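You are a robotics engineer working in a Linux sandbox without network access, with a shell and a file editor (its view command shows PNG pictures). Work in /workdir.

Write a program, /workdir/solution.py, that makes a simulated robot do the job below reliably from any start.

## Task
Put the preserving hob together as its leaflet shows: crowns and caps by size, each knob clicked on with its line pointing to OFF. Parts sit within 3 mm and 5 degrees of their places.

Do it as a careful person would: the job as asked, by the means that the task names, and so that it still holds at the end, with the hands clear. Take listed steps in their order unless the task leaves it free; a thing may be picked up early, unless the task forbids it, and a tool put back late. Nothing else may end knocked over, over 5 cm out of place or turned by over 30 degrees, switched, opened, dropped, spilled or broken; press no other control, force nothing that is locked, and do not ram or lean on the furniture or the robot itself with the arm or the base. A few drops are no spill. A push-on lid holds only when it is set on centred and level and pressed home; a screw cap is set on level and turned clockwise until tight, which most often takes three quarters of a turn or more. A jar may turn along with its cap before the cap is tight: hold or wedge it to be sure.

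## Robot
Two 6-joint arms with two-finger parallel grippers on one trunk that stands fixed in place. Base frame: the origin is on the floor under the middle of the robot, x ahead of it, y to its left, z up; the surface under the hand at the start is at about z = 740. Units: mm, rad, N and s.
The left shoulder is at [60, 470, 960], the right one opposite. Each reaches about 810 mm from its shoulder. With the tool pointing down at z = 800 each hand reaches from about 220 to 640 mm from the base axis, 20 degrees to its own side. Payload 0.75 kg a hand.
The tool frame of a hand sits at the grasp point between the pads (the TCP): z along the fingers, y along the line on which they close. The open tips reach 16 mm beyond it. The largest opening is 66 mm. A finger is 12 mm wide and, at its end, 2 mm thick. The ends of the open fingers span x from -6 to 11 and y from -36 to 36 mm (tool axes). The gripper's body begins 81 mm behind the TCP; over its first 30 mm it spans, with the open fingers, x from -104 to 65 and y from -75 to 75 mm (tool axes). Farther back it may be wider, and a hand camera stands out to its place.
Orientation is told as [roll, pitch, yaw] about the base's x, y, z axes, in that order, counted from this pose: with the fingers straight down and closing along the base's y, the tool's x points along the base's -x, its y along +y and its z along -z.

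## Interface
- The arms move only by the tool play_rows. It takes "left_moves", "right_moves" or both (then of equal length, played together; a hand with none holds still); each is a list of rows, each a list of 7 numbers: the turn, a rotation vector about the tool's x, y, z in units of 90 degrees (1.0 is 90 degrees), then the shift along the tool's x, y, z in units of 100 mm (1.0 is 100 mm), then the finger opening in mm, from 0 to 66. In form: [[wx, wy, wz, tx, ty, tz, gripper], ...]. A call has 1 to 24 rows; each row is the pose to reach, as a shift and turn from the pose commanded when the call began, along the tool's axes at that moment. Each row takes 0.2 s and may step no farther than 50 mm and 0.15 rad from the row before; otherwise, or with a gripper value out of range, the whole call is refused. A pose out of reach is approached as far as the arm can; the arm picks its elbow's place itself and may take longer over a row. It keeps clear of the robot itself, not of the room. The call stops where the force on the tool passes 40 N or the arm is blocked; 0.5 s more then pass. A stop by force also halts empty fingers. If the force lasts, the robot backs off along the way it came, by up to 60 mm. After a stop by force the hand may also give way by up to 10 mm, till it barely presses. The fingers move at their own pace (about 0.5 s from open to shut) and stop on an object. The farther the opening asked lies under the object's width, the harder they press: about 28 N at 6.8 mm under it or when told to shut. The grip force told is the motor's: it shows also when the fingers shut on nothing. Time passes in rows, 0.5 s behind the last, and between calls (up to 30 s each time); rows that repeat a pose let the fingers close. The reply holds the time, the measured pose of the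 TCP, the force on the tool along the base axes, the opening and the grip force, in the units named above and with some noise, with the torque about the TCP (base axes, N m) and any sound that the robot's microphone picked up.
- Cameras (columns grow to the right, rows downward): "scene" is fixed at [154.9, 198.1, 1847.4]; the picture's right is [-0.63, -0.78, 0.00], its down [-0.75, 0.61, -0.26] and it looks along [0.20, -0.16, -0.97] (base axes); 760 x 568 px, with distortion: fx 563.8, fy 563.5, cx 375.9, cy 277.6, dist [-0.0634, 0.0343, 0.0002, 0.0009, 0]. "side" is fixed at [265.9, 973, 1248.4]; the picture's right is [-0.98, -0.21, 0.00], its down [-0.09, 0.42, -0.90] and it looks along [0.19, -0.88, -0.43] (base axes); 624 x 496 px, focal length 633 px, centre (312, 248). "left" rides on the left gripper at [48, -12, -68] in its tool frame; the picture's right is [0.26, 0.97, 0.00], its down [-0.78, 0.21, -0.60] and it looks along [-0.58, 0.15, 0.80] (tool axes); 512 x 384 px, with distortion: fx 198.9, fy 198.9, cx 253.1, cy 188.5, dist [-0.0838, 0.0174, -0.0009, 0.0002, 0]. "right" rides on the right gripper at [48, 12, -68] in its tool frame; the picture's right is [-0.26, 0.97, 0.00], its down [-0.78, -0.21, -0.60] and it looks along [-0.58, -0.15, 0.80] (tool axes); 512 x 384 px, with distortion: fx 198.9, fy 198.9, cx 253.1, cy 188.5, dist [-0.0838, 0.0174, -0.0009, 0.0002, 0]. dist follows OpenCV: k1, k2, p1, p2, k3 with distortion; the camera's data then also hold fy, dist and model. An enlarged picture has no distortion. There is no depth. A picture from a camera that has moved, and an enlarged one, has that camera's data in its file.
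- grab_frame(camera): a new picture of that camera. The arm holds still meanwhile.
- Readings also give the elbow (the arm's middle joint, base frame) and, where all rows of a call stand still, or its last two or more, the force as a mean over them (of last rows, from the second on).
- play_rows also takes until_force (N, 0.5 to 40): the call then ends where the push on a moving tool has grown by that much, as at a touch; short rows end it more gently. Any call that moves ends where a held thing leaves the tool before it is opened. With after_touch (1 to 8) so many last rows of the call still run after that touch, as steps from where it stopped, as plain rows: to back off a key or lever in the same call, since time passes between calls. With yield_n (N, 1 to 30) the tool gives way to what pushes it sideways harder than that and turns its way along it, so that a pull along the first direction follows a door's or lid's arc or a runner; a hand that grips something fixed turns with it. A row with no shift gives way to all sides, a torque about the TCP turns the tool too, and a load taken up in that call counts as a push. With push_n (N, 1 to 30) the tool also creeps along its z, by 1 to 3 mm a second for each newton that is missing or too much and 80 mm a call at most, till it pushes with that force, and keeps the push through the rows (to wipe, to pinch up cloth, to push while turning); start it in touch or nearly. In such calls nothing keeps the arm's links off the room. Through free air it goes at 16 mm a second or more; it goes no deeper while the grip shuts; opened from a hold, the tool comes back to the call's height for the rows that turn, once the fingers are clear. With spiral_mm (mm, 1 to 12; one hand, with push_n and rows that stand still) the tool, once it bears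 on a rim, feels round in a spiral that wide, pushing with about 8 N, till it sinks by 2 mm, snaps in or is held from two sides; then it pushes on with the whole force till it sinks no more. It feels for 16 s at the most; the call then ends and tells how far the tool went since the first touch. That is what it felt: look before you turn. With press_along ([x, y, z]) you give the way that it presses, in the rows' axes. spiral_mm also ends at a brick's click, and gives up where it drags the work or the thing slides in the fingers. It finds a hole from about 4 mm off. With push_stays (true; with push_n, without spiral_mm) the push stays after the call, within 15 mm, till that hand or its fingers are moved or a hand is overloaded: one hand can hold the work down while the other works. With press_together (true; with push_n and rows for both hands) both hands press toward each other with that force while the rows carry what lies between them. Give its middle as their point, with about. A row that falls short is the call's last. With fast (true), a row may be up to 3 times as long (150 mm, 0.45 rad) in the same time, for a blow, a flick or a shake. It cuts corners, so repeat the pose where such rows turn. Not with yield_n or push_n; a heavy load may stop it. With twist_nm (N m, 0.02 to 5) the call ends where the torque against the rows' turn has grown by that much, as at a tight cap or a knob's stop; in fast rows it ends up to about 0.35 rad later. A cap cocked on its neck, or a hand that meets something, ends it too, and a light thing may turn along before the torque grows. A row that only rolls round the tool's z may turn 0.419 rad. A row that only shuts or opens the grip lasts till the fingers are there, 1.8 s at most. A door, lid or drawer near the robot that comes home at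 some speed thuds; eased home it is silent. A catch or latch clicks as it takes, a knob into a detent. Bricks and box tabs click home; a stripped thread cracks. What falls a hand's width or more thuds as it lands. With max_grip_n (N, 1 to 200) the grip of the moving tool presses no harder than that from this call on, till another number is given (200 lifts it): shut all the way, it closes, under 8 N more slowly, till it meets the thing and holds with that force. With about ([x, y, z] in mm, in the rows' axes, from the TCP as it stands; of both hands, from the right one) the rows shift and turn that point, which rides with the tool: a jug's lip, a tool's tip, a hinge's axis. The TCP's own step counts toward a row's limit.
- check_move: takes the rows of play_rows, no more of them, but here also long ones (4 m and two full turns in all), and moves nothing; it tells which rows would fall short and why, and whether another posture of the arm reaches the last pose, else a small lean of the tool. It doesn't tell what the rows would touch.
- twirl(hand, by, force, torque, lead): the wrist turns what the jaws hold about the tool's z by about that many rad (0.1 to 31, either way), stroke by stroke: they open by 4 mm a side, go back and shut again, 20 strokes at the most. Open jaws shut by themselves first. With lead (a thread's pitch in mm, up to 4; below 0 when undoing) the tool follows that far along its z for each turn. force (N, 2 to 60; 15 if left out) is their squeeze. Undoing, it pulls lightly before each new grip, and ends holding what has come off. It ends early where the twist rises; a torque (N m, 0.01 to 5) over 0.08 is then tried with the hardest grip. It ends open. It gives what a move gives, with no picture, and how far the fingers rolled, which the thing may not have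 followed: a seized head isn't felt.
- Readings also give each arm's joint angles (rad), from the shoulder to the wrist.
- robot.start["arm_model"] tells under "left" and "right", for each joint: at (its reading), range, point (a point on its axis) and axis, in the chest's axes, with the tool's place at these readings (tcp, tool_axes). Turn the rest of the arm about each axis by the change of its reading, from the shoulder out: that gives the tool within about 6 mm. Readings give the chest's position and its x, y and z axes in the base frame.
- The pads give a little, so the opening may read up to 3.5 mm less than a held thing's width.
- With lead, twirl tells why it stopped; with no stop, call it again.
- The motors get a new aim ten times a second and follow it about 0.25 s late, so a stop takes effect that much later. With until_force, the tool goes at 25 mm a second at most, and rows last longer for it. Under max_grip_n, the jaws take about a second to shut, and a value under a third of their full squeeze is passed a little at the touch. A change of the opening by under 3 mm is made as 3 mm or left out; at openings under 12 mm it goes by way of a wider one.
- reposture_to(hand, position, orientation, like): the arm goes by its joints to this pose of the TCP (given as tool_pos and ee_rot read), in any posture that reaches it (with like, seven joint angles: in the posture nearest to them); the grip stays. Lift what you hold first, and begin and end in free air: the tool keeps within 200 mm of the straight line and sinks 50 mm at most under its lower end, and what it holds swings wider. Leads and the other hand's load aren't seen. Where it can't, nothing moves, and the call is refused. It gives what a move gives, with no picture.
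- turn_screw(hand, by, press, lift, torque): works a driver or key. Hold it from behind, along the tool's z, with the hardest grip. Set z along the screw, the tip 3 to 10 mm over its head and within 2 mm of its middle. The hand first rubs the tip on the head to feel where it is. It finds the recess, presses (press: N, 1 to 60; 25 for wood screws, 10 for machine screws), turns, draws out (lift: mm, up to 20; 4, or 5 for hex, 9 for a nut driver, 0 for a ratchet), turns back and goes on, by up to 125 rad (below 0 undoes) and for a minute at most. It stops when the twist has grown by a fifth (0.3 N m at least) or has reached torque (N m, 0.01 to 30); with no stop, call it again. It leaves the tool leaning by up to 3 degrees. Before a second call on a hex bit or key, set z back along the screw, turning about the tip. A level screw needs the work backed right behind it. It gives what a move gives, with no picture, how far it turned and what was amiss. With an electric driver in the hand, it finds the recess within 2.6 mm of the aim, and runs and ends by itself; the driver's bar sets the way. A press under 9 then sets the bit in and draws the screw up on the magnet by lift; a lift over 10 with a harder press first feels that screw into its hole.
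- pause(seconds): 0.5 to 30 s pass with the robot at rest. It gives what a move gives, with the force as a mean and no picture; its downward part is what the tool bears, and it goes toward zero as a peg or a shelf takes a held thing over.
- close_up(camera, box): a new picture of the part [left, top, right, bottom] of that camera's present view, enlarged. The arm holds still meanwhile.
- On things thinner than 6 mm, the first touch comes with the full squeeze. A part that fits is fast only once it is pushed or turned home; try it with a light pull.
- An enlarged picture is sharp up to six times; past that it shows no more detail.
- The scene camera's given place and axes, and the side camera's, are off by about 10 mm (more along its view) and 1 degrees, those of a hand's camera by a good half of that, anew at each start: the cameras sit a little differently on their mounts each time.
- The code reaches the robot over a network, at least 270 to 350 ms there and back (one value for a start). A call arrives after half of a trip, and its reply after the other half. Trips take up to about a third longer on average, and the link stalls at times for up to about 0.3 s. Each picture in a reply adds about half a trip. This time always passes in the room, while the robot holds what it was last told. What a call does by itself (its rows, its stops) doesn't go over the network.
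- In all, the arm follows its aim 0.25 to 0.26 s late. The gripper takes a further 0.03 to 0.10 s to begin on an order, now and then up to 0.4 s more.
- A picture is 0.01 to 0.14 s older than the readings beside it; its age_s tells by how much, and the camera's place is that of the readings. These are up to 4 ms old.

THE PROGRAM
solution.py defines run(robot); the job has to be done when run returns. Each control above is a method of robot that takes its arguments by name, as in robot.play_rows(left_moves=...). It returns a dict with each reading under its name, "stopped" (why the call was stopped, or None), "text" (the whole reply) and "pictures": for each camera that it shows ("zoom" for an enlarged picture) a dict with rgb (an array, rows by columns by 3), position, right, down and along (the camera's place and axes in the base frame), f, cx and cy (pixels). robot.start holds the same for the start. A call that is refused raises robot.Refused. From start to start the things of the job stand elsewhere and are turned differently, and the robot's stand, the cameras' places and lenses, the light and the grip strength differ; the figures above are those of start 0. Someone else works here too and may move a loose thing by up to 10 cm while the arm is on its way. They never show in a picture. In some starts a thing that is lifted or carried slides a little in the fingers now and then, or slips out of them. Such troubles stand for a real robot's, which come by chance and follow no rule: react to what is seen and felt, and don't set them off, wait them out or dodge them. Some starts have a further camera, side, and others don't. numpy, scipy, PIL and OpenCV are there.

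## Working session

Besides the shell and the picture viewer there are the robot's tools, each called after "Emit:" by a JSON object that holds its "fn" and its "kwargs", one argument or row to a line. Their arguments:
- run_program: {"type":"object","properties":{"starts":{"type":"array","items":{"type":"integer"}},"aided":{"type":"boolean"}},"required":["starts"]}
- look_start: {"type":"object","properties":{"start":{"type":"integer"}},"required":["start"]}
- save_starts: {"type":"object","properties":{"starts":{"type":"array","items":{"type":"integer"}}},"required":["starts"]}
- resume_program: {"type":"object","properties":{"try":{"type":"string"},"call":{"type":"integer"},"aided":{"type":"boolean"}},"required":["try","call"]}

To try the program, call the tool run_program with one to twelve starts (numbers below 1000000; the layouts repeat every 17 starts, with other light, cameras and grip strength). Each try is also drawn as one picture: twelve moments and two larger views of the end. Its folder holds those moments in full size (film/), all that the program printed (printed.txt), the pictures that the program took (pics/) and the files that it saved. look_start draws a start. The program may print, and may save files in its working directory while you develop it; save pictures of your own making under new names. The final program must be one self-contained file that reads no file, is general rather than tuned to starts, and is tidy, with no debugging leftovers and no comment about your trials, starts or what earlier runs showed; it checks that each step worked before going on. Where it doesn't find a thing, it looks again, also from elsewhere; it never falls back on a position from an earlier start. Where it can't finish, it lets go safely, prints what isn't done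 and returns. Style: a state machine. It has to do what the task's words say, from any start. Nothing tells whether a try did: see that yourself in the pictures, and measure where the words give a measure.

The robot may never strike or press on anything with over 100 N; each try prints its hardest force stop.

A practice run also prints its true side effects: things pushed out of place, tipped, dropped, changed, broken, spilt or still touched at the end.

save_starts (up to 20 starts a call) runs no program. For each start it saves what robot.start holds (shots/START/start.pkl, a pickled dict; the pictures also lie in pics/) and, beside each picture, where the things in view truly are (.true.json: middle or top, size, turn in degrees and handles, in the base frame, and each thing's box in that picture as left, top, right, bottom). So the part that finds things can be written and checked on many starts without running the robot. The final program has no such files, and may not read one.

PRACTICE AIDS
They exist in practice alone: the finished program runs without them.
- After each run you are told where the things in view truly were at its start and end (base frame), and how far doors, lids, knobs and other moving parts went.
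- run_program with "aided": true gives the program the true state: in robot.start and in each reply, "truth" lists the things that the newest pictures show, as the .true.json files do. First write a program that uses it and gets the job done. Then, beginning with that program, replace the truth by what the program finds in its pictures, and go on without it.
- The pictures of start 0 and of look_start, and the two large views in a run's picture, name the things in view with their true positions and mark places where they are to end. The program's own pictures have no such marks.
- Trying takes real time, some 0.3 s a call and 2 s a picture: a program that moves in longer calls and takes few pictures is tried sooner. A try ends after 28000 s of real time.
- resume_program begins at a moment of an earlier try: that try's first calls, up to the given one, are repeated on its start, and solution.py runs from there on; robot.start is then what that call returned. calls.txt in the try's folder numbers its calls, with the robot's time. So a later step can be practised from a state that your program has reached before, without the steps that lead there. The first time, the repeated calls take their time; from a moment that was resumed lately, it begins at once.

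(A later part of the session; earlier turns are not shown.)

Emit:
{"fn": "run_program", "kwargs": {
  "starts": [2,4,11,7,0,1,3,6],
  "aided": true
}}

```text
start 2: the program ran to its end; ended at 1853 s after 1254 calls; force stops 0; side effects: none; picture: runs/014_start2/film.png
truly, at the start (base frame, mm): mixer tube middle [396.0, 51.0, 761.0], turned -138.0 degrees; large burner crown middle [612.0, -254.0, 752.0], turned -85.0 degrees; large burner cap middle [384.0, -221.0, 748.0], turned 110.0 degrees; pan support middle [579.0, 290.0, 766.0], turned -77.0 degrees; mixer tube middle [390.0, 124.0, 761.0], turned -143.0 degrees; small burner crown middle [689.0, -322.0, 752.0], turned -60.0 degrees; small burner cap middle [357.0, -327.0, 748.0], turned -113.0 degrees; pan support middle [355.0, 232.0, 766.0], turned -94.0 degrees; mixer tube middle [337.0, 384.0, 761.0], turned 120.0 degrees; medium burner crown middle [475.0, -260.0, 752.0], turned 64.0 degrees; medium burner cap middle [499.0, -377.0, 748.0], turned -90.0 degrees; pan support middle [466.0, 455.0, 766.0], turned -87.0 degrees; hob knob middle [355.0, -29.0, 753.0], turned -95.0 degrees; hob knob middle [414.0, -92.0, 753.0], turned 100.0 degrees; hob knob middle [350.0, -111.0, 753.0], turned 89.0 degrees; preserving hob middle [553.0, 0.0, 773.0], turned -90.0 degrees
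truly, at the end (base frame, mm): mixer tube middle [584.0, 135.0, 783.0], turned -113.0 degrees; large burner crown middle [584.0, 135.0, 800.0], turned 5.0 degrees; large burner cap middle [584.0, 135.0, 815.0], turned -112.0 degrees; pan support middle [584.0, 135.0, 808.0], turned -90.0 degrees; mixer tube middle [583.0, -115.0, 783.0], turned -157.0 degrees; small burner crown middle [583.0, 10.0, 800.0], turned 12.0 degrees; small burner cap middle [583.0, 10.0, 815.0], turned 27.0 degrees; pan support middle [584.0, 9.0, 808.0], turned 180.0 degrees; mixer tube middle [583.0, 9.0, 783.0], turned -74.0 degrees; medium burner crown middle [584.0, -115.0, 800.0], turned -10.0 degrees; medium burner cap middle [584.0, -115.0, 815.0], turned -139.0 degrees; pan support middle [584.0, -115.0, 808.0], turned 90.0 degrees; hob knob middle [487.0, -115.0, 796.0], turned -90.0 degrees; hob knob middle [439.0, -82.0, 758.0], turned 90.0 degrees; hob knob middle [487.0, 135.0, 796.0], turned -90.0 degrees
setback mishap mixer tube 64
setback mishap mixer tube 92
setback mishap large crown 319
setback mishap large crown 347
setback mishap pan support 652
setback mishap pan support 681
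setback mishap knob 910
setback mishap knob 938
setback back_off knob 1089
setback choose knob 1156
setback choose None 1163
setback choose None 1170
setback choose None 1177
setback choose None 1184
setback choose None 1191
setback choose None 1198
setback choose None 1205
setback choose None 1212
setback choose None 1219
setback choose None 1226
setback choose None 1233
setback choose None 1240
setback choose None 1247
setback choose None 1254
Not done: 1 x knob not in place.
time 1747.7 1222 setbacks 84

start 4: the program ran to its end; ended at 3183 s after 2301 calls; force stops 0; side effects: none; picture: runs/014_start4/film.png
truly, at the start (base frame, mm): mixer tube middle [292.0, 237.0, 761.0], turned -68.0 degrees; large burner crown middle [643.0, -266.0, 752.0], turned -171.0 degrees; large burner cap middle [378.0, -267.0, 748.0], turned -83.0 degrees; pan support middle [674.0, 322.0, 766.0], turned 73.0 degrees; mixer tube middle [370.0, 278.0, 761.0], turned -166.0 degrees; small burner crown middle [547.0, -344.0, 752.0], turned -144.0 degrees; small burner cap middle [372.0, -384.0, 748.0], turned 58.0 degrees; pan support middle [516.0, 320.0, 766.0], turned 7.0 degrees; mixer tube middle [283.0, -240.0, 761.0], turned -108.0 degrees; medium burner crown middle [482.0, -251.0, 752.0], turned -104.0 degrees; medium burner cap middle [448.0, -372.0, 748.0], turned -2.0 degrees; pan support middle [361.0, 464.0, 766.0], turned -13.0 degrees; hob knob middle [361.0, 3.0, 753.0], turned -87.0 degrees; hob knob middle [317.0, -88.0, 753.0], turned 176.0 degrees; hob knob middle [308.0, -182.0, 753.0], turned -165.0 degrees; preserving hob middle [503.0, 0.0, 773.0], turned -90.0 degrees
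truly, at the end (base frame, mm): mixer tube middle [534.0, -116.0, 783.0], turned -115.0 degrees; large burner crown middle [534.0, 135.0, 800.0], turned -97.0 degrees; large burner cap middle [534.0, 134.0, 815.0], turned 3.0 degrees; pan support middle [534.0, 10.0, 808.0], turned 90.0 degrees; mixer tube middle [533.0, 134.0, 783.0], turned 114.0 degrees; small burner crown middle [533.0, 10.0, 800.0], turned -133.0 degrees; small burner cap middle [533.0, 11.0, 815.0], turned -82.0 degrees; pan support middle [534.0, 134.0, 808.0], turned 0.0 degrees; mixer tube middle [533.0, 10.0, 783.0], turned 67.0 degrees; medium burner crown middle [534.0, -115.0, 800.0], turned -135.0 degrees; medium burner cap middle [534.0, -115.0, 815.0], turned -49.0 degrees; pan support middle [534.0, -115.0, 808.0], turned -180.0 degrees; hob knob middle [437.0, -115.0, 796.0], turned -90.0 degrees; hob knob middle [437.0, 135.0, 796.0], turned -89.0 degrees; hob knob middle [437.0, 10.0, 796.0], turned -90.0 degrees
setback mishap mixer tube 110
setback grasp mixer tube 167
setback grasp mixer tube 189
setback grasp mixer tube 212
setback grasp mixer tube 235
setback grasp mixer tube 257
setback grasp mixer tube 279
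setback grasp mixer tube 301
setback grasp mixer tube 323
setback grasp mixer tube 345
setback grasp mixer tube 367
setback grasp mixer tube 389
setback grasp mixer tube 411
setback grasp mixer tube 433
setback grasp mixer tube 455
setback grasp mixer tube 477
setback grasp mixer tube 500
setback grasp mixer tube 522
setback grasp mixer tube 544
setback grasp mixer tube 566
setback grasp mixer tube 588
setback grasp mixer tube 610
setback grasp mixer tube 633
setback grasp mixer tube 655
setback grasp mixer tube 677
setback grasp mixer tube 699
setback grasp mixer tube 721
setback grasp mixer tube 744
setback grasp mixer tube 766
setback grasp mixer tube 788
setback grasp mixer tube 810
setback grasp mixer tube 833
setback grasp mixer tube 855
setback grasp mixer tube 877
setback grasp mixer tube 899
setback grasp mixer tube 921
setback grasp mixer tube 943
setback grasp mixer tube 965
setback grasp mixer tube 987
setback grasp mixer tube 1009
setback grasp mixer tube 1031
setback grasp mixer tube 1053
setback grasp mixer tube 1075
setback mishap small crown 1276
setback approach small crown 1294
setback mishap small crown 1311
setback approach small crown 1330
setback approach small crown 1373
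setback mishap small crown 1423
setback mishap medium cap 1615
setback mishap medium cap 1646
setback mishap small cap 1717
setback mishap pan support 1864
setback mishap pan support 1894
setback mishap knob 2144
setback mishap knob 2175
time 3178.2 1791 setbacks 56

start 11: the program ran to its end; ended at 1125 s after 803 calls; force stops 0; side effects: none; picture: runs/014_start11/film.png
truly, at the start (base frame, mm): mixer tube middle [390.0, 292.0, 761.0], turned 131.0 degrees; large burner crown middle [683.0, -186.0, 752.0], turned 80.0 degrees; large burner cap middle [381.0, -205.0, 748.0], turned 95.0 degrees; pan support middle [399.0, 390.0, 766.0], turned -92.0 degrees; mixer tube middle [344.0, 175.0, 761.0], turned -23.0 degrees; small burner crown middle [631.0, -263.0, 752.0], turned -73.0 degrees; small burner cap middle [367.0, -287.0, 748.0], turned 171.0 degrees; pan support middle [755.0, 514.0, 766.0], turned -125.0 degrees; mixer tube middle [408.0, 208.0, 761.0], turned -155.0 degrees; medium burner crown middle [566.0, -183.0, 752.0], turned -90.0 degrees; medium burner cap middle [508.0, -268.0, 748.0], turned -4.0 degrees; pan support middle [507.0, 531.0, 766.0], turned 175.0 degrees; hob knob middle [400.0, 87.0, 753.0], turned -156.0 degrees; hob knob middle [407.0, 16.0, 753.0], turned -150.0 degrees; hob knob middle [412.0, -125.0, 753.0], turned 173.0 degrees; preserving hob middle [553.0, 100.0, 773.0], turned -90.0 degrees
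truly, at the end (base frame, mm): mixer tube middle [583.0, -15.0, 783.0], turned 21.0 degrees; large burner crown middle [583.0, 235.0, 800.0], turned 65.0 degrees; large burner cap middle [584.0, 235.0, 815.0], turned 140.0 degrees; pan support middle [399.0, 390.0, 766.0], turned -92.0 degrees; mixer tube middle [583.0, 110.0, 783.0], turned 68.0 degrees; small burner crown middle [584.0, 110.0, 800.0], turned 154.0 degrees; small burner cap middle [584.0, 110.0, 815.0], turned -173.0 degrees; pan support middle [755.0, 514.0, 766.0], turned -125.0 degrees; mixer tube middle [583.0, 235.0, 783.0], turned 175.0 degrees; medium burner crown middle [583.0, -15.0, 800.0], turned -47.0 degrees; medium burner cap middle [579.0, -24.0, 821.0], turned 110.0 degrees; pan support middle [507.0, 531.0, 766.0], turned 175.0 degrees; hob knob middle [400.0, 87.0, 753.0], turned -156.0 degrees; hob knob middle [407.0, 16.0, 753.0], turned -150.0 degrees; hob knob middle [412.0, -125.0, 753.0], turned 173.0 degrees
setback mishap mixer tube 107
setback mishap small crown 285
setback approach small crown 301
setback approach medium cap 459
setback inspect medium cap 500
setback mishap large cap 517
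setback mishap large cap 545
setback choose small cap 705
setback choose None 712
setback choose None 719
setback choose None 726
setback choose None 733
setback choose None 740
setback choose None 747
setback choose None 754
setback choose None 761
setback choose None 768
setback choose None 775
setback choose None 782
setback choose None 789
setback choose None 796
setback choose None 803
Not done: 1 x medium cap not in place.
Not done: 3 x pan support not in place.
Not done: 3 x knob not in place.
time 1038.1 758 setbacks 82

start 7: the program ran to its end; ended at 3304 s after 2125 calls; force stops 0; side effects: none; picture: runs/014_start7/film.png
truly, at the start (base frame, mm): mixer tube middle [681.0, 168.0, 761.0], turned 96.0 degrees; large burner crown middle [608.0, -275.0, 752.0], turned -90.0 degrees; large burner cap middle [447.0, -251.0, 748.0], turned 178.0 degrees; pan support middle [749.0, 356.0, 766.0], turned 124.0 degrees; mixer tube middle [336.0, 21.0, 761.0], turned -2.0 degrees; small burner crown middle [758.0, -305.0, 752.0], turned 142.0 degrees; small burner cap middle [359.0, -311.0, 748.0], turned -77.0 degrees; pan support middle [461.0, 319.0, 766.0], turned -87.0 degrees; mixer tube middle [336.0, 258.0, 761.0], turned -111.0 degrees; medium burner crown middle [526.0, -281.0, 752.0], turned -24.0 degrees; medium burner cap middle [519.0, -389.0, 748.0], turned -92.0 degrees; pan support middle [446.0, 451.0, 766.0], turned 4.0 degrees; hob knob middle [391.0, -14.0, 753.0], turned -11.0 degrees; hob knob middle [377.0, -93.0, 753.0], turned 60.0 degrees; hob knob middle [339.0, -201.0, 753.0], turned 109.0 degrees; preserving hob middle [553.0, 0.0, 773.0], turned -90.0 degrees
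truly, at the end (base frame, mm): mixer tube middle [584.0, 10.0, 783.0], turned 67.0 degrees; large burner crown middle [583.0, 135.0, 800.0], turned -75.0 degrees; large burner cap middle [582.0, 136.0, 815.0], turned 117.0 degrees; pan support middle [583.0, 11.0, 808.0], turned 91.0 degrees; mixer tube middle [584.0, 135.0, 783.0], turned -5.0 degrees; small burner crown middle [583.0, 10.0, 800.0], turned 160.0 degrees; small burner cap middle [584.0, 10.0, 815.0], turned -161.0 degrees; pan support middle [584.0, 134.0, 808.0], turned 0.0 degrees; mixer tube middle [583.0, -115.0, 783.0], turned 68.0 degrees; medium burner crown middle [584.0, -115.0, 800.0], turned 28.0 degrees; medium burner cap middle [585.0, -115.0, 815.0], turned -18.0 degrees; pan support middle [584.0, -114.0, 808.0], turned -180.0 degrees; hob knob middle [487.0, -115.0, 796.0], turned -90.0 degrees; hob knob middle [487.0, 10.0, 796.0], turned -90.0 degrees; hob knob middle [487.0, 135.0, 796.0], turned -91.0 degrees
setback mishap mixer tube 136
setback mishap mixer tube 170
setback mishap mixer tube 201
setback mishap medium crown 318
setback mishap medium crown 347
setback mishap large crown 415
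setback mishap medium cap 565
setback mishap medium cap 593
setback approach small cap 653
setback approach small cap 691
setback back_off small cap 799
setback back_off small cap 933
setback back_off small cap 1067
setback back_off small cap 1205
setback approach small cap 1241
setback back_off small cap 1349
setback approach small cap 1475
setback mishap pan support 1692
setback mishap pan support 1760
setback mishap knob 1909
setback mishap knob 2068
time 3299.7 1936 setbacks 21

start 0: the program ran to its end; ended at 2667 s after 2044 calls; force stops 0; side effects: hob knob on the floor; picture: runs/014_start0/film.png
truly, at the start (base frame, mm): mixer tube middle [354.0, 94.0, 761.0], turned -93.0 degrees; large burner crown middle [607.0, -226.0, 752.0], turned -26.0 degrees; large burner cap middle [375.0, -239.0, 748.0], turned -92.0 degrees; pan support middle [539.0, 342.0, 766.0], turned -94.0 degrees; mixer tube middle [347.0, 160.0, 761.0], turned -84.0 degrees; small burner crown middle [556.0, -306.0, 752.0], turned -87.0 degrees; small burner cap middle [334.0, -342.0, 748.0], turned 78.0 degrees; pan support middle [379.0, 415.0, 766.0], turned -4.0 degrees; mixer tube middle [345.0, -28.0, 761.0], turned -121.0 degrees; medium burner crown middle [490.0, -204.0, 752.0], turned -66.0 degrees; medium burner cap middle [425.0, -341.0, 748.0], turned -59.0 degrees; pan support middle [634.0, 488.0, 766.0], turned 180.0 degrees; hob knob middle [301.0, 47.0, 753.0], turned 97.0 degrees; hob knob middle [342.0, -110.0, 753.0], turned -32.0 degrees; hob knob middle [277.0, -225.0, 753.0], turned 122.0 degrees; preserving hob middle [503.0, 50.0, 773.0], turned -90.0 degrees
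truly, at the end (base frame, mm): mixer tube middle [533.0, 60.0, 783.0], turned -48.0 degrees; large burner crown middle [534.0, 185.0, 800.0], turned 64.0 degrees; large burner cap middle [534.0, 185.0, 815.0], turned -19.0 degrees; pan support middle [533.0, 60.0, 808.0], turned -90.0 degrees; mixer tube middle [533.0, 186.0, 783.0], turned 113.0 degrees; small burner crown middle [532.0, 60.0, 800.0], turned -28.0 degrees; small burner cap middle [532.0, 60.0, 815.0], turned -146.0 degrees; pan support middle [534.0, -64.0, 808.0], turned -180.0 degrees; mixer tube middle [534.0, -65.0, 783.0], turned -116.0 degrees; medium burner crown middle [534.0, -65.0, 800.0], turned -38.0 degrees; medium burner cap middle [534.0, -64.0, 815.0], turned 46.0 degrees; pan support middle [534.0, 185.0, 808.0], turned -180.0 degrees; hob knob middle [437.0, 185.0, 796.0], turned -89.0 degrees; hob knob middle [437.0, -65.0, 796.0], turned -90.0 degrees; hob knob middle [114.0, -229.0, 17.0], turned 153.0 degrees
setback mishap mixer tube 68
setback mishap mixer tube 99
setback mishap medium crown 324
setback mishap medium crown 354
setback mishap medium cap 594
setback mishap medium cap 625
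setback mishap small cap 788
setback mishap pan support 868
setback mishap pan support 982
setback mishap knob 1188
setback choose knob 1253
setback choose None 1313
setback choose None 1374
setback choose None 1434
setback choose None 1496
setback choose None 1557
setback choose None 1618
setback choose None 1678
setback choose None 1738
setback choose None 1800
setback choose None 1862
setback choose None 1922
setback choose None 1983
setback choose None 2044
Not done: 1 x knob not in place.
time 2662.5 1660 setbacks 80

start 1: the program ran to its end; ended at 15761 s after 10057 calls; force stops 0; side effects: none; picture: runs/014_start1/film.png
truly, at the start (base frame, mm): mixer tube middle [372.0, 155.0, 761.0], turned -121.0 degrees; large burner crown middle [694.0, -256.0, 752.0], turned -86.0 degrees; large burner cap middle [329.0, -253.0, 748.0], turned 130.0 degrees; pan support middle [642.0, 443.0, 766.0], turned -36.0 degrees; mixer tube middle [317.0, 341.0, 761.0], turned 180.0 degrees; small burner crown middle [608.0, -322.0, 752.0], turned 12.0 degrees; small burner cap middle [344.0, -340.0, 748.0], turned 109.0 degrees; pan support middle [421.0, 287.0, 766.0], turned -86.0 degrees; mixer tube middle [635.0, 326.0, 761.0], turned -124.0 degrees; medium burner crown middle [475.0, -275.0, 752.0], turned -102.0 degrees; medium burner cap middle [419.0, -370.0, 748.0], turned -172.0 degrees; pan support middle [361.0, 438.0, 766.0], turned -19.0 degrees; hob knob middle [347.0, 1.0, 753.0], turned -157.0 degrees; hob knob middle [359.0, -64.0, 753.0], turned -8.0 degrees; hob knob middle [275.0, -72.0, 753.0], turned 35.0 degrees; preserving hob middle [503.0, 0.0, 773.0], turned -90.0 degrees
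truly, at the end (base frame, mm): mixer tube middle [534.0, 11.0, 783.0], turned 178.0 degrees; large burner crown middle [534.0, 136.0, 800.0], turned 0.0 degrees; large burner cap middle [329.0, -253.0, 748.0], turned 130.0 degrees; pan support middle [642.0, 443.0, 766.0], turned -36.0 degrees; mixer tube middle [536.0, -113.0, 783.0], turned 158.0 degrees; small burner crown middle [535.0, 12.0, 800.0], turned 89.0 degrees; small burner cap middle [344.0, -340.0, 748.0], turned 109.0 degrees; pan support middle [421.0, 287.0, 766.0], turned -86.0 degrees; mixer tube middle [534.0, 136.0, 783.0], turned -157.0 degrees; medium burner crown middle [537.0, -113.0, 807.0], turned -60.0 degrees; medium burner cap middle [538.0, -113.0, 822.0], turned 169.0 degrees; pan support middle [361.0, 438.0, 766.0], turned -19.0 degrees; hob knob middle [347.0, 1.0, 753.0], turned -157.0 degrees; hob knob middle [359.0, -64.0, 753.0], turned -8.0 degrees; hob knob middle [275.0, -72.0, 753.0], turned 35.0 degrees
76
setback back_off medium cap 1507
setback back_off medium cap 1630
setback back_off medium cap 1754
setback back_off medium cap 1885
setback back_off medium cap 2010
setback back_off medium cap 2141
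setback back_off medium cap 2261
setback back_off medium cap 2388
setback back_off medium cap 2520
setback back_off medium cap 2655
setback back_off medium cap 2782
setback back_off medium cap 2912
setback back_off medium cap 3036
setback back_off medium cap 3162
setback back_off medium cap 3284
setback back_off medium cap 3409
setback back_off medium cap 3536
setback back_off medium cap 3662
setback back_off medium cap 3783
setback back_off medium cap 3910
setback back_off medium cap 4033
setback back_off medium cap 4161
setback back_off medium cap 4281
setback back_off medium cap 4405
setback back_off medium cap 4531
setback back_off medium cap 4653
setback back_off medium cap 4777
setback back_off medium cap 4900
setback back_off medium cap 5022
setback back_off medium cap 5153
setback back_off medium cap 5287
setback back_off medium cap 5411
setback back_off medium cap 5543
setback back_off medium cap 5652
setback back_off medium cap 5776
setback back_off medium cap 5898
setback back_off medium cap 6027
setback back_off medium cap 6152
setback back_off medium cap 6272
setback back_off medium cap 6400
setback back_off medium cap 6526
setback back_off medium cap 6655
setback back_off medium cap 6784
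setback back_off medium cap 6910
setback back_off medium cap 7040
setback back_off medium cap 7158
setback back_off medium cap 7284
setback back_off medium cap 7404
setback back_off medium cap 7533
setback back_off medium cap 7656
setback back_off medium cap 7785
setback back_off medium cap 7910
setback back_off medium cap 8041
setback back_off medium cap 8167
setback back_off medium cap 8294
setback back_off medium cap 8424
setback back_off medium cap 8548
setback back_off medium cap 8667
setback back_off medium cap 8799
setback back_off medium cap 8932
setback back_off medium cap 9056
setback back_off medium cap 9180
setback back_off medium cap 9305
setback back_off medium cap 9427
setback back_off medium cap 9553
setback back_off medium cap 9680
setback back_off medium cap 9808
setback back_off medium cap 9927
setback back_off medium cap 10050
Not done: 1 x large cap not in place.
Not done: 1 x small cap not in place.
Not done: 1 x medium cap not in place.
Not done: 3 x pan support not in place.
Not done: 3 x knob not in place.
time 15761.0 12054 setbacks 80

start 3: the program ran to its end; ended at 1234 s after 917 calls; force stops 0; side effects: none; picture: runs/014_start3/film.png
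truly, at the start (base frame, mm): mixer tube middle [333.0, 519.0, 761.0], turned 13.0 degrees; large burner crown middle [701.0, -250.0, 752.0], turned -170.0 degrees; large burner cap middle [375.0, -223.0, 748.0], turned -97.0 degrees; pan support middle [656.0, 494.0, 766.0], turned 141.0 degrees; mixer tube middle [459.0, 297.0, 761.0], turned 148.0 degrees; small burner crown middle [643.0, -329.0, 752.0], turned 7.0 degrees; small burner cap middle [397.0, -343.0, 748.0], turned -35.0 degrees; pan support middle [360.0, 198.0, 766.0], turned 90.0 degrees; mixer tube middle [559.0, 292.0, 761.0], turned 166.0 degrees; medium burner crown middle [505.0, -235.0, 752.0], turned 134.0 degrees; medium burner cap middle [599.0, -259.0, 748.0], turned -169.0 degrees; pan support middle [473.0, 409.0, 766.0], turned 81.0 degrees; hob knob middle [364.0, 47.0, 753.0], turned -70.0 degrees; hob knob middle [386.0, -37.0, 753.0], turned 33.0 degrees; hob knob middle [410.0, -125.0, 753.0], turned 25.0 degrees; preserving hob middle [553.0, 50.0, 773.0], turned -90.0 degrees
truly, at the end (base frame, mm): mixer tube middle [583.0, -65.0, 783.0], turned -48.0 degrees; large burner crown middle [583.0, 185.0, 800.0], turned -179.0 degrees; large burner cap middle [583.0, 184.0, 815.0], turned -98.0 degrees; pan support middle [656.0, 494.0, 766.0], turned 141.0 degrees; mixer tube middle [583.0, 185.0, 783.0], turned -76.0 degrees; small burner crown middle [582.0, 60.0, 800.0], turned 38.0 degrees; small burner cap middle [586.0, 58.0, 821.0], turned -34.0 degrees; pan support middle [360.0, 198.0, 766.0], turned 90.0 degrees; mixer tube middle [583.0, 61.0, 783.0], turned -157.0 degrees; medium burner crown middle [583.0, -64.0, 800.0], turned 75.0 degrees; medium burner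 cap middle [583.0, -64.0, 815.0], turned 162.0 degrees; pan support middle [473.0, 409.0, 766.0], turned 81.0 degrees; hob knob middle [364.0, 47.0, 753.0], turned -70.0 degrees; hob knob middle [386.0, -37.0, 753.0], turned 33.0 degrees; hob knob middle [410.0, -125.0, 753.0], turned 25.0 degrees
setback mishap mixer tube 67
setback mishap mixer tube 141
setback mishap small cap 573
setback mishap small cap 603
setback inspect small cap 680
setback inspect small cap 710
setback approach small cap 715
setback approach small cap 724
setback choose large cap 805
setback choose None 813
setback choose None 821
setback choose None 829
setback choose None 837
setback choose None 845
setback choose None 853
setback choose None 861
setback choose None 869
setback choose None 877
setback choose None 885
setback choose None 893
setback choose None 901
setback choose None 909
setback choose None 917
Not done: 1 x small cap not in place.
Not done: 3 x pan support not in place.
Not done: 3 x knob not in place.
time 1136.5 838 setbacks 83

start 6: the program ran to its end; ended at 7478 s after 5021 calls; force stops 0; side effects: none; picture: runs/014_start6/film.png
truly, at the start (base frame, mm): mixer tube middle [363.0, 146.0, 761.0], turned -53.0 degrees; large burner crown middle [575.0, -324.0, 752.0], turned -80.0 degrees; large burner cap middle [333.0, -305.0, 748.0], turned -24.0 degrees; pan support middle [696.0, 300.0, 766.0], turned -4.0 degrees; mixer tube middle [297.0, 220.0, 761.0], turned 163.0 degrees; small burner crown middle [646.0, -417.0, 752.0], turned 18.0 degrees; small burner cap middle [319.0, -421.0, 748.0], turned 165.0 degrees; pan support middle [328.0, 344.0, 766.0], turned -6.0 degrees; mixer tube middle [511.0, 256.0, 761.0], turned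 -54.0 degrees; medium burner crown middle [419.0, -346.0, 752.0], turned -78.0 degrees; medium burner cap middle [389.0, -421.0, 748.0], turned -91.0 degrees; pan support middle [493.0, 407.0, 766.0], turned -104.0 degrees; hob knob middle [352.0, -153.0, 753.0], turned -2.0 degrees; hob knob middle [325.0, -18.0, 753.0], turned 111.0 degrees; hob knob middle [327.0, -212.0, 753.0], turned 109.0 degrees; preserving hob middle [503.0, -50.0, 773.0], turned -90.0 degrees
truly, at the end (base frame, mm): mixer tube middle [533.0, 85.0, 783.0], turned -111.0 degrees; large burner crown middle [575.0, -324.0, 752.0], turned -80.0 degrees; large burner cap middle [333.0, -305.0, 748.0], turned -24.0 degrees; pan support middle [696.0, 300.0, 766.0], turned -4.0 degrees; mixer tube middle [533.0, -165.0, 783.0], turned 112.0 degrees; small burner crown middle [646.0, -417.0, 752.0], turned 18.0 degrees; small burner cap middle [319.0, -421.0, 748.0], turned 165.0 degrees; pan support middle [328.0, 344.0, 766.0], turned -6.0 degrees; mixer tube middle [533.0, -40.0, 783.0], turned -52.0 degrees; medium burner crown middle [533.0, -165.0, 807.0], turned -71.0 degrees; medium burner cap middle [389.0, -421.0, 748.0], turned -91.0 degrees; pan support middle [493.0, 407.0, 766.0], turned -104.0 degrees; hob knob middle [352.0, -153.0, 753.0], turned -2.0 degrees; hob knob middle [325.0, -18.0, 753.0], turned 111.0 degrees; hob knob middle [327.0, -212.0, 753.0], turned 109.0 degrees
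approach medium crown 1201
setback approach medium crown 1264
setback approach medium crown 1325
setback approach medium crown 1388
setback approach medium crown 1452
setback approach medium crown 1515
setback approach medium crown 1577
setback approach medium crown 1639
setback approach medium crown 1702
setback approach medium crown 1763
setback approach medium crown 1825
setback approach medium crown 1887
setback approach medium crown 1950
setback approach medium crown 2014
setback approach medium crown 2078
setback approach medium crown 2140
setback approach medium crown 2202
setback approach medium crown 2264
setback approach medium crown 2326
setback approach medium crown 2387
setback approach medium crown 2450
setback approach medium crown 2512
setback approach medium crown 2576
setback approach medium crown 2637
setback approach medium crown 2700
setback approach medium crown 2762
setback approach medium crown 2825
setback approach medium crown 2887
setback approach medium crown 2948
setback approach medium crown 3012
setback approach medium crown 3074
setback approach medium crown 3137
setback approach medium crown 3200
setback approach medium crown 3264
setback approach medium crown 3328
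setback approach medium crown 3391
setback approach medium crown 3452
setback approach medium crown 3516
setback approach medium crown 3578
setback approach medium crown 3641
setback approach medium crown 3702
setback approach medium crown 3764
setback approach medium crown 3825
setback approach medium crown 3888
setback approach medium crown 3951
setback approach medium crown 4015
setback approach medium crown 4079
setback approach medium crown 4141
setback approach medium crown 4204
setback approach medium crown 4266
setback approach medium crown 4328
setback approach medium crown 4392
setback approach medium crown 4455
setback approach medium crown 4517
setback approach medium crown 4579
setback approach medium crown 4641
setback approach medium crown 4702
setback approach medium crown 4768
setback approach medium crown 4830
setback approach medium crown 4892
setback approach medium crown 4954
setback approach medium crown 5017
Not done: 1 x large crown not in place.
Not done: 1 x small crown not in place.
Not done: 1 x medium crown not in place.
Not done: 1 x large cap not in place.
Not done: 1 x small cap not in place.
Not done: 1 x medium cap not in place.
Not done: 3 x pan support not in place.
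Not done: 3 x knob not in place.
time 7477.9 3955 setbacks 80
```

```bash
cd /workdir/runs; grep -v "^      mv\|survey\|choose\|loose" 014_start1/log.txt | sed -n '1,150p' | cut -c1-200 | grep -v "hob #" | sed -n '3,130p'
```

```text
      sync right 3 True [ 0.4  0.8 -0. ] [0. 0. 0. 0. 0. 0.]
[4 10s 3r] find_hob 
[15 10s 14r] calibrate 
    calib left True 6 [ 4.  -2.9 -2.9 -0.6  0.6 -0. ] 1.3
    calib right True 6 [-6.1  4.5 -4.  -0.3 -0.4  0.9] 1.2
[49 74s 66r] approach mixer tube left tilt 8 from [644.3 307.4 740. ] to [541.8 115.8 762. ] seat 0 cost 0.6
    stand #0 pic54 mixer tube share 0.85 n 111 x [-0.2 -0.7 -0.8 -0.1  0.1 -0. ] doubt [0.2 0.1 0.6 0.2 0.3 0. ] lean 0.1
    stand #1 pic57 mixer tube share 0.94 n 128 x [ 0.  -0.2  0.2 -0.1  0.2 -0. ] doubt [0.2 0.1 0.4 0.2 0.3 0. ] lean 0.3
[56 90s 71r] grasp 
    held #2 pic65 mixer tube share 0.90 n 107 x [-0.3  0.1 -0.7  1.   0.1  0.5] doubt [0.3 0.2 0.5 0.4 0.5 2.2] w 19.6 lean 1.4
[64 101s 76r] transport 
[67 108s 79r] align 
    held #3 pic70 mixer tube share 0.86 n 106 x [ 0.1 -0.1 -0.2  0.1  0.1  0.3] doubt [0.3 0.1 0.4 0.4 0.5 2.2] w 19.6 lean 0.7
    OFF [-1.9 -0.8 37.9  0.1  0.6 -0.5] TRUTH off [-2.  0. 38.] tilt 0 yaw -153.0
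[69 108s 80r] lower 
[75 118s 84r] check 
    held #5 pic78 mixer tube share 0.94 n 62 x [ 0.2 -0.  -0.6 -1.2 -2.6  0.1] doubt [0.4 0.2 0.5 0.7 0.7 2.3] w 19.6 lean 2.8
    OFF [ 1.7 -0.2 12.5  1.1 -2.7  0.1] TRUTH off [ 0. -1. 12.] tilt 1 yaw -152.0
[77 118s 86r] release 
[79 122s 87r] inspect 
    stand #7 pic83 mixer tube share 0.97 n 63 x [ 0.9 -0.6  0.2  0.4 -0.7 -0. ] doubt [0.8 0.8 0.6 1.1 1.  0. ] lean 0.8
    OFF [ 0.6 -0.5  0.2  0.5 -0.7  0. ] TRUTH off [ 0. -1.  0.] tilt 0 yaw -152.0
    TRUTH off [ 0. -1.  0.] tilt 0 yaw -152.0
[92 131s 103r] approach mixer tube left tilt 23 from [381.1 135.3 740. ] to [542.   -9.2 762. ] seat 1 cost 2.8
    stand #9 pic97 mixer tube share 0.79 n 111 x [ 0.2  0.4 -0.2  0.1  0.5  0. ] doubt [0.2 0.1 0.5 0.2 0.3 0. ] lean 0.5
    stand #10 pic100 mixer tube share 0.74 n 111 x [ 0.   0.3  0.1 -0.   0.2  0. ] doubt [0.2 0.1 0.4 0.2 0.4 0. ] lean 0.7
[99 147s 109r] grasp 
    held #11 pic107 mixer tube share 0.86 n 107 x [ 0.5 -0.2 -1.4 -0.1 -1.7 -0.5] doubt [0.3 0.1 0.5 0.9 0.5 2.1] w 20.0 lean 0.9
[106 156s 113r] transport 
[109 163s 116r] align 
    held #12 pic112 mixer tube share 0.84 n 108 x [ 0.5 -0.1 -0.3 -0.2  0.  -0.1] doubt [0.2 0.1 0.4 0.8 0.4 2.1] w 20.0 lean 0.3
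    OFF [-0.1  1.4 41.2  0.4 -0.1  0.3] TRUTH off [ 1.  1. 40.] tilt 1 yaw 179.0
[111 163s 117r] lower 
[118 174s 122r] check 
    held #14 pic121 mixer tube share 1.00 n 68 x [-0.5  0.3  0.6 -0.3  0.3  0.1] doubt [0.4 0.2 0.5 1.  0.7 2.1] w 20.0 lean 0.1
    OFF [ 1.1  0.6 11.  -0.   0.1  0.3] TRUTH off [ 1.  0. 10.] tilt 2 yaw 179.0
[120 174s 124r] release 
[122 179s 125r] inspect 
    stand #16 pic126 mixer tube share 0.90 n 60 x [ 0.5  0.1  0.8  0.3 -1.4 -0. ] doubt [0.8 0.6 0.5 0.9 0.8 0. ] lean 1.4
    OFF [ 0.1  0.1  0.5  0.4 -1.4  0.1] TRUTH off [-0.  0.  0.] tilt 0 yaw 178.0
    TRUTH off [-0.  0.  0.] tilt 0 yaw 178.0
[135 188s 138r] approach mixer tube left tilt 8 from [324.9 321.5 740. ] to [331.9  50.5 740. ] seat None cost 3.5
    stand #18 pic140 mixer tube share 0.82 n 93 x [ 0.6  0.6  1.3  0.   0.2 -0. ] doubt [0.1 0.1 0.6 0.2 0.2 0. ] lean 0.2
    stand #19 pic143 mixer tube share 0.82 n 96 x [-0.3 -0.1  0.2  0.   0.  -0. ] doubt [0.1 0.1 0.5 0.2 0.2 0. ] lean 0.2
[142 202s 143r] grasp 
    held #20 pic149 mixer tube share 0.69 n 64 x [-0.8 -0.1 -0.2  0.2 -0.2 -0.1] doubt [0.4 0.2 0.6 0.5 0.5 2.2] w 18.7 lean 0.5
    HARNESS drop tube 33 -0.49
[152 217s 149r] mishap 
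    SETBACK 1 in mishap -> let_go
[152 217s 149r] let_go 
    fallen? mixer tube [453.5 758. ] 38 share 0.86 n 144 at [336.6 357.9 750.6] lean 90
[164 226s 160r] approach mixer tube left tilt 30 from [336.6 357.9 750.6] to [362.4 145.3 750.5] seat None cost 18.2
    stand #21 pic169 mixer tube share 0.81 n 124 x [ 0.5  0.9 -1.2  2.  -1.   0. ] doubt [0.2 0.3 0.1 0.9 0.6 0. ] lean 89.2
    stand #22 pic172 mixer tube share 0.86 n 121 x [ 0.4 -0.3  0.3  0.6  0.4 -0. ] doubt [0.2 0.3 0.1 0.9 0.6 0. ] lean 88.4
[171 241s 165r] grasp 
    held #23 pic178 mixer tube share 0.87 n 96 x [ 0.4 -0.3  0.3  1.5 -3.5  0.5] doubt [0.2 0.1 0.7 1.1 3.7 0.6] w 42.7 lean 86.8
[177 248s 168r] transport 
[180 255s 173r] align 
    held #24 pic183 mixer tube share 0.87 n 95 x [ 0.1 -0.1 -0.  -0.1  4.3  0.1] doubt [0.5 0.1 0.5 0.9 3.8 0.6] w 42.7 lean 90.1
    OFF [ -0.7 -41.2   0.4   0.2  -0.1  -4.3] TRUTH off [-18.6 -10.8  25.5] tilt 90 yaw 120.0
[182 255s 175r] lower 
[187 263s 180r] release 
[199 273s 193r] approach mixer tube right tilt 45 from [362.4 145.3 750.5] to [ 542.2 -134.2  762. ] seat 2 cost 6.9
    stand #26 pic204 mixer tube share 0.84 n 127 x [-3.4 -7.6 -1.7  1.3  2.3 -0. ] doubt [0.2 0.1 0.3 0.2 0.5 0. ] lean 87.7
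    stand #27 pic207 mixer tube share 0.84 n 118 x [-0.2 -0.1 -1.   0.   0.1  0. ] doubt [0.2 0.1 0.4 0.2 0.4 0. ] lean 87.6
[206 286s 198r] grasp 
    held #28 pic213 mixer tube share 0.73 n 54 x [ 0.   0.3 -2.2  0.7  1.4  0.7] doubt [0.2 0.2 0.5 1.6 0.3 1.6] w 18.7 lean 86.1
[212 293s 203r] transport 
[215 303s 208r] align 
    held #29 pic218 mixer tube share 0.81 n 59 x [ 0.1  0.1 -0.1 -0.2 -0.  -0.4] doubt [0.3 0.2 0.5 1.6 0.4 1.7] w 18.7 lean 0.6
    OFF [ 0.9  0.7 39.4  0.5 -0.1  0. ] TRUTH off [-1. -0. 39.] tilt 0 yaw 173.0
[217 303s 209r] lower 
[226 318s 217r] check 
    held #31 pic229 mixer tube share 0.86 n 48 x [-0.1  0.1 -0.2 -0.2 -0.5 -0.4] doubt [0.3 0.4 0.7 1.7 1.  1.9] w 18.7 lean 0.9
    OFF [ 0.9  1.1  8.1  0.3 -0.8  0.4] TRUTH off [-0. -1.  7.] tilt 0 yaw 173.0
[228 318s 218r] release 
[230 323s 220r] inspect 
    stand #33 pic234 mixer tube share 1.00 n 67 x [-0.7  0.2  0.5 -0.4  1.2  0. ] doubt [0.9 0.9 0.5 1.2 1.3 0. ] lean 1.2
    OFF [-0.7  0.2  0.3 -0.7  1.5  0. ] TRUTH off [-0. -1.  0.] tilt 0 yaw 173.0
    TRUTH off [-0. -1.  0.] tilt 0 yaw 173.0
[243 332s 229r] verify 
    stands mixer tube 0 True share 1.00 x [ 0.4 -0.4 -0.  -0.   0.   0. ]
    stands mixer tube 1 True share 0.94 x [-0.7  0.1 -0.  -0.   0.  -0. ]
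    stands mixer tube 2 True share 1.00 x [ 0.2  0.8 -0.  -0.  -0.  -0. ]
[243 332s 229r] review 
[243 332s 230r] approach medium crown right tilt 8 from [ 484.6 -294.6  740. ] to [ 542.2 -134.2  788. ] seat 0 cost 1.0
    stand #35 pic248 medium crown share 0.93 n 180 x [ 0.6 -0.2  1.  -0.2 -0.2 -0. ] doubt [0.1 0.1 0.2 0.3 0.3 0. ] lean 0.2
    stand #36 pic251 medium crown share 0.93 n 182 x [-0.2 -0.4  0.2 -0.   0.2 -0. ] doubt [0.1 0.1 0.1 0.3 0.2 0. ] lean 0.2
[250 347s 234r] grasp 
    held #37 pic258 medium crown share 0.90 n 164 x [-0.1  0.3 -0.5 -0.4  0.1 -0.3] doubt [0.1 0.1 0.1 0.4 0.3 1.6] w 49.1 lean 0.6
    HARNESS drop crown 28 0.28
[261 363s 240r] mishap 
    SETBACK 2 in mishap -> let_go
[261 363s 240r] let_go 
[273 374s 251r] approach medium crown right tilt 8 from [ 414.4 -279.5  740. ] to [ 542.2 -134.2  788. ] seat 0 cost 1.2
    stand #38 pic278 medium crown share 0.70 n 138 x [ 2.3  0.6 -5.9 -0.1  0.1 -0. ] doubt [0.2 0.1 0.2 0.4 0.3 0. ] lean 0.2
    stand #39 pic281 medium crown share 0.70 n 137 x [ 0.1 -0.4 -0.4 -0.2 -0.  -0. ] doubt [0.1 0.1 0.2 0.3 0.3 0. ] lean 0.4
[280 389s 256r] grasp 
    held #40 pic287 medium crown share 0.60 n 109 x [-0.1  0.3 -0.2  0.1  0.3  0.1] doubt [0.1 0.1 0.1 0.4 0.3 1.7] w 49.1 lean 1.1
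[286 396s 260r] transport 
[289 404s 263r] align 
    held #41 pic292 medium crown share 0.65 n 118 x [ 0.2  0.1  0.  -0.2 -0.1 -0. ] doubt [0.1 0.1 0.1 0.4 0.3 1.6] w 49.1 lean 0.1
    OFF [-0.6  0.3 33.6 -0.1 -0.   0. ] TRUTH off [-0. -0. 40.] tilt 180 yaw -43.0
[291 404s 264r] lower 
[299 417s 271r] check 
    held #43 pic302 medium crown share 0.62 n 92 x [-0.2 -0.1  0.   0.3 -0.2 -0.1] doubt [0.1 0.1 0.2 0.4 0.4 1.8] w 49.1 lean 0.5
    OFF [ 0.7  0.9  0.6 -0.3 -0.6  0. ] TRUTH off [-0.  1.  7.] tilt 180 yaw -43.0
[301 417s 273r] release 
[303 423s 274r] inspect 
    fallen? medium crown [234.5 110.8] 30 share 0.57 n 111 at [ 542.8 -139.   791.3] lean 20
    stand #45 pic307 medium crown share 0.56 n 90 x [ 0.1  1.1  0.8 -0.1 -0.8 -0. ] doubt [0.3 0.2 0.3 0.5 0.5 0. ] lean 0.7
    OFF [ 0.5  0.9  0.5 -0.1 -0.8 -0. ] TRUTH off [-0.  1.  7.] tilt 180 yaw -43.0
    TRUTH off [-0.  1.  7.] tilt 180 yaw -43.0
[317 433s 287r] approach small crown right tilt 29 from [ 618.1 -341.7  740. ] to [542.   -9.2 788. ] seat 0 cost 3.3
    stand #47 pic322 small crown share 0.90 n 120 x [-1.2  0.6  0.9 -0.   0.  -0. ] doubt [0.2 0.1 0.2 0.3 0.2 0. ] lean 0.0
    stand #48 pic325 small crown share 0.92 n 123 x [-0.3 -0.1  0.2  0.   0.  -0. ] doubt [0.2 0.1 0.2 0.3 0.2 0. ] lean 0.0
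[324 448s 294r] grasp 
    held #49 pic332 small crown share 0.97 n 114 x [ 0.3  0.2  0.7  0.2 -0.   0.1] doubt [0.1 0.1 0.2 1.1 0.2 2. ] w 40.0 lean 0.4
[331 456s 300r] transport 
[334 465s 305r] align 
    held #50 pic337 small crown share 0.97 n 113 x [ 0.2  0.1 -0.1  0.   0.1  0. ] doubt [0.1 0.1 0.2 1.1 0.2 2. ] w 40.0 lean 0.3
    OFF [ 0.8 -1.8 30.8 -0.1  0.1  0.1] TRUTH off [ 2. -1. 30.] tilt 0 yaw 88.0
[336 465s 306r] lower 
[349 487s 323r] check 
    held #52 pic352 small crown share 0.85 n 82 x [ 0.2  0.1 -0.3 -0.2  0.1  0.2] doubt [0.2 0.1 0.3 1.1 0.3 2. ] w 40.0 lean 0.2
    OFF [ 0.3  0.9  0.5  0.2 -0.3  0. ] TRUTH off [-0.  1.  0.] tilt 0 yaw 88.0
[351 487s 324r] release 
[353 493s 326r] inspect 
```

```bash
cd /workdir/dev; cat > lg.sh <<'E'
#!/bin/bash
# lg.sh run from to [mv]
awk -v a=$2 -v b=$3 '/^\[/{n=substr($1,2)+0} n>=a&&n<=b' /workdir/runs/$1/log.txt | if [ -z "$4" ]; then grep -v "^      mv\|hob #\|\] transport\|\] choose\|\] align\|\] let_go\|\] lower\|\] release\|\] check\|^    TRUTH"; else cat; fi | sed 's/ doubt \[[^]]*\]//; s/  */ /g; s/\[ /[/g' | cut -c1-190
E
chmod +x lg.sh; ./lg.sh 014_start7 625 830; echo; ./lg.sh 014_start7 1205 1260; echo;  ./lg.sh 014_start7 1440 1560
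```

```text
 held #93 pic631 medium cap share 0.91 n 74 x [0. -0. -0.1 0.1 0.1 -0.1] w 51.0 lean 0.2
 OFF [1.4 -0.6 1.5 -0.1 -0.2 -0. ] TRUTH off [2. 0. 0.] tilt 1 yaw -18.0
[632 972s 579r] inspect 
 stand #95 pic636 medium cap share 0.99 n 73 x [1.1 -0.6 1.3 -0. 0. -0. ] lean 0.1
 OFF [1.1 -0.4 1.4 -0.1 -0. -0. ] TRUTH off [1. 0. 0.] tilt 0 yaw -18.0
[635 973s 581r] survey 
 loose 8 seated 7
[644 981s 591r] approach small cap right tilt 40 from [349. -291.4 740. ] to [576.2 27. 807. ] seat 0 cost 7.0
 stand #97 pic650 small cap share 0.71 n 40 x [-0.9 -0.1 1.8 -0. -0.2 -0. ] lean 0.2
 fallen? small cap [238.2 106.4] 30 share 0.68 n 38 at [348.8 -290.4 760.5] lean 177
 stand #98 pic654 small cap share 0.75 n 42 x [0.2 -0. -0.2 0.3 0.8 0. ] lean 177.6
 SETBACK 9 in approach -> choose
[653 1000s 599r] approach small cap right tilt 43 from [348.9 -290.2 760.7] to [375.4 -134.6 762. ] seat None cost 15.6
 stand #99 pic658 small cap share 1.00 n 56 x [-1.9 0.4 -0.3 -0.9 0.5 -0. ] lean 178.5
 stand #100 pic661 small cap share 1.00 n 56 x [0. 0. 0.2 -0.1 0.3 0. ] lean 178.8
[660 1011s 603r] grasp 
 held #101 pic667 small cap share 1.00 n 43 x [0. 0. 0.2 -0.1 1. -0.3] w 42.8 lean 179.5
 held #102 pic673 small cap share 0.88 n 30 x [0.1 0. -0.1 -0.2 -0.1 -0.3] w 42.8 lean 90.1
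 OFF [-21.6 1. 0.7 -0.5 0.2 -0.3] TRUTH off [-1. 12.8 -4. ] tilt 90 yaw 2.0
[677 1041s 617r] survey 
 loose 8 seated 7
[686 1047s 628r] approach small cap right tilt 40 from [375.4 -134.6 762. ] to [576.2 27. 807. ] seat 0 cost 5.9
 fallen? small cap [268.4 176. ] 30 share 1.00 n 82 at [371.3 -113.6 762.2] lean 91
 stand #104 pic692 small cap share 0.80 n 66 x [0.6 -0.1 -0.3 0.2 -0.1 0. ] lean 91.2
 SETBACK 10 in approach -> choose
[691 1058s 633r] approach small cap right tilt 47 from [371.3 -113.3 762.8] to [576.2 27. 807. ] seat 0 cost 6.6
 fallen? small cap [282.8 183.8] 30 share 0.93 n 74 at [372.2 -113.6 762. ] lean 89
 stand #105 pic696 small cap share 0.62 n 51 x [0.1 1.1 -0. 0.1 -0.8 0. ] lean 90.4
 stand #106 pic700 small cap share 0.66 n 50 x [0.3 -0.3 1. -0.1 -3.7 -0. ] lean 86.8
[699 1071s 641r] grasp 
 held #107 pic706 small cap share 0.57 n 29 x [0.3 0.2 -1.5 0.3 1.2 -0.2] w 42.8 lean 87.7
 held #108 pic712 small cap share 0.85 n 44 x [1.9 0.6 -3.1 -0.1 1.5 0.2] w 42.8 lean 1.5
 OFF [-2.8 -0.1 25.4 -0.5 1.4 -0.2] TRUTH off [2. 2. 22.] tilt 2 yaw -105.0
[731 1126s 682r] back_off 
 held #110 pic735 small cap share 0.91 n 48 x [0.4 0.3 -0.7 -0.1 0.4 0.3] w 42.8 lean 0.7
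 OFF [-1.2 0.7 22.5 0.4 0.6 -0.3] TRUTH off [3. 4. 20.] tilt 1 yaw -105.0
[755 1166s 712r] back_off 
 held #112 pic759 small cap share 0.92 n 48 x [0.1 -0.1 -0.2 0. -0.1 -0.1] w 42.8 lean 0.3
 OFF [0.4 -0.3 22.5 -0.1 -0.3 -0.1] TRUTH off [5. 5. 20.] tilt 0 yaw -105.0
[776 1203s 736r] back_off 
 held #114 pic780 small cap share 0.90 n 47 x [0. 0. -0. -0. -0.1 0.1] w 42.8 lean 0.0
 OFF [0.6 1.4 21.7 -0.1 0. -0. ] TRUTH off [4. 6. 19.] tilt 0 yaw -105.0
[798 1243s 765r] back_off 
 SETBACK 11 in back_off -> replan
[799 1246s 766r] replan 
 held #116 pic805 small cap share 0.92 n 47 x [0.2 0.1 -0.3 0.1 0.2 0. ] w 42.8 lean 90.1
 OFF [-29.9 -1.2 2.2 -0.5 0.2 -1.1] TRUTH off [-1.9 8.7 -3. ] tilt 90 yaw 29.0
[811 1269s 780r] survey 
 loose 8 seated 7
[820 1275s 789r] approach small cap right tilt 45 from [391.3 -133.7 762. ] to [576.2 27. 807. ] seat 0 cost 5.9
 fallen? small cap [266.6 186.1] 30 share 0.90 n 72 at [386.2 -137.9 762. ] lean 89
 stand #118 pic825 small cap share 0.56 n 45 x [-0.4 6.5 -0.6 0.2 -3.4 -0. ] lean 86.6
 fallen? small cap [264.1 177.9] 30 share 0.83 n 67 at [386.4 -138.2 761.9] lean 90
 stand #119 pic829 small cap share 0.60 n 49 x [0.7 0. -0.6 0.7 -0.7 0. ] lean 85.8
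[829 1289s 795r] grasp 
 held #120 pic837 small cap share 0.55 n 28 x [0.5 0.3 -1.1 0.4 1.9 -0.3] w 42.4 lean 88.0

[1205 1919s 1206r] replan 
 held #155 pic1211 small cap share 0.92 n 49 x [0.2 0. -0.4 0.1 0.1 -0.1] w 42.4 lean 89.6
 OFF [-33.9 -4. 2.7 -0. -0.3 -1.5] TRUTH off [0.1 10.7 -2. ] tilt 90 yaw -150.0
[1227 1956s 1224r] survey 
 loose 8 seated 7
[1236 1962s 1231r] approach small cap right tilt 45 from [391.3 -133.7 762. ] to [576.2 27. 807. ] seat 0 cost 5.9
 fallen? small cap [270.9 186. ] 30 share 0.94 n 76 at [381.5 -140.6 761.9] lean 89
 stand #157 pic1242 small cap share 0.56 n 45 x [-0.1 0. 0.2 0.3 -3.4 0. ] lean 85.6
 SETBACK 15 in approach -> choose
[1241 1973s 1234r] approach small cap right tilt 41 from [381.3 -140.4 762. ] to [576.2 27. 807. ] seat 0 cost 5.5
 fallen? small cap [267.9 179.4] 30 share 0.91 n 75 at [381.7 -140.4 761.9] lean 89
 stand #158 pic1245 small cap share 0.59 n 47 x [0.4 -0.4 0.1 -0.3 0.4 0. ] lean 86.1
 fallen? small cap [261. 173.3] 30 share 0.91 n 73 at [381.4 -140.1 761.9] lean 88
 stand #159 pic1249 small cap share 0.54 n 43 x [-0.1 0.3 0.3 -0.1 -0.4 0. ] lean 85.7
[1249 1979s 1238r] grasp 
 held #160 pic1257 small cap share 0.77 n 40 x [1.7 0.4 -3. 0.2 3.2 -0.1] w 42.4 lean 89.2
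 held #161 pic1262 small cap share 0.94 n 50 x [0.8 0.4 -1.5 0. 0.6 0.2] w 42.4 lean 0.3
 OFF [-1.1 -0.9 23.7 -0.2 0.3 -0.1] TRUTH off [4. 3. 21.] tilt 1 yaw -173.0

[1442 2308s 1419r] back_off 
 held #178 pic1446 small cap share 0.76 n 47 x [3.2 -0.1 2.6 0.2 3.2 -0.4] w 42.4 lean 3.4
 OFF [-0. 1.1 15.3 -0.6 3.3 0.3] TRUTH off [3. 5. 11.] tilt 3 yaw -176.0
[1445 2310s 1422r] replan 
 held #180 pic1451 small cap share 0.81 n 50 x [0. 0.2 -0.2 -0.1 -0.1 0.3] w 42.4 lean 89.2
 OFF [-32.1 -2.2 2.9 -0.1 -0.7 -1.2] TRUTH off [-1.9 9.7 -3. ] tilt 90 yaw -150.0
[1457 2334s 1434r] survey 
 loose 8 seated 7
[1466 2340s 1441r] approach small cap right tilt 45 from [391.3 -133.7 762. ] to [576.2 27. 807. ] seat 0 cost 5.9
 fallen? small cap [271.4 184. ] 30 share 0.95 n 76 at [392.6 -133.8 761.9] lean 89
 stand #182 pic1471 small cap share 0.60 n 47 x [0.4 -1.3 -0.4 -0.4 -4. 0. ] lean 86.0
 fallen? small cap [260.7 175.4] 30 share 0.91 n 74 at [392.6 -133.4 762.5] lean 89
 stand #183 pic1475 small cap share 0.49 n 39 x [0.2 -0. -0. 0.4 -0.1 0. ] lean 85.9
 SETBACK 17 in approach -> survey
[1475 2354s 1447r] survey 
 fallen? small cap [1068. 665.] 44 share 0.87 n 74 at [392.8 -133.4 761.9] lean 89
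 fallen? small cap [1328.5 714. ] 32 share 0.00 n 0 at [327.2 -286.9 762. ] lean 90
 loose 7 seated 7
[1484 2362s 1455r] search 
[1525 2429s 1482r] survey 
 fallen? small cap [1068.5 664.5] 44 share 0.87 n 73 at [392.8 -133.4 761.9] lean 89
 fallen? small cap [1328. 714.] 32 share 0.00 n 0 at [322.9 -292.9 762. ] lean 90
 loose 8 seated 7
[1534 2438s 1491r] approach small cap right tilt 44 from [392.8 -133.4 761.9] to [576.2 27. 807. ] seat 0 cost 5.8
 fallen? small cap [270.5 185.2] 30 share 0.96 n 77 at [392.9 -133.8 761.9] lean 89
 stand #184 pic1539 small cap share 0.55 n 44 x [0.1 0. -0.1 -0.2 -2.9 0. ] lean 86.5
 fallen? small cap [261.4 174.6] 30 share 0.84 n 68 at [392.5 -133.5 761.9] lean 89
 stand #185 pic1543 small cap share 0.52 n 41 x [0.6 0.2 0.5 0.2 -0.5 0. ] lean 86.0
[1543 2454s 1497r] grasp 
 held #186 pic1553 small cap share 0.58 n 30 x [1.3 0.3 -0.9 0.1 1.7 0. ] w 42.4 lean 88.0
 held #187 pic1558 small cap share 0.70 n 37 x [1.3 0.5 -2.2 0.6 1.1 -0.4] w 42.4 lean 1.3
 OFF [-2.4 -1.4 23. -0.8 0.9 -0.7] TRUTH off [3. 0. 20.] tilt 2 yaw -177.0
```

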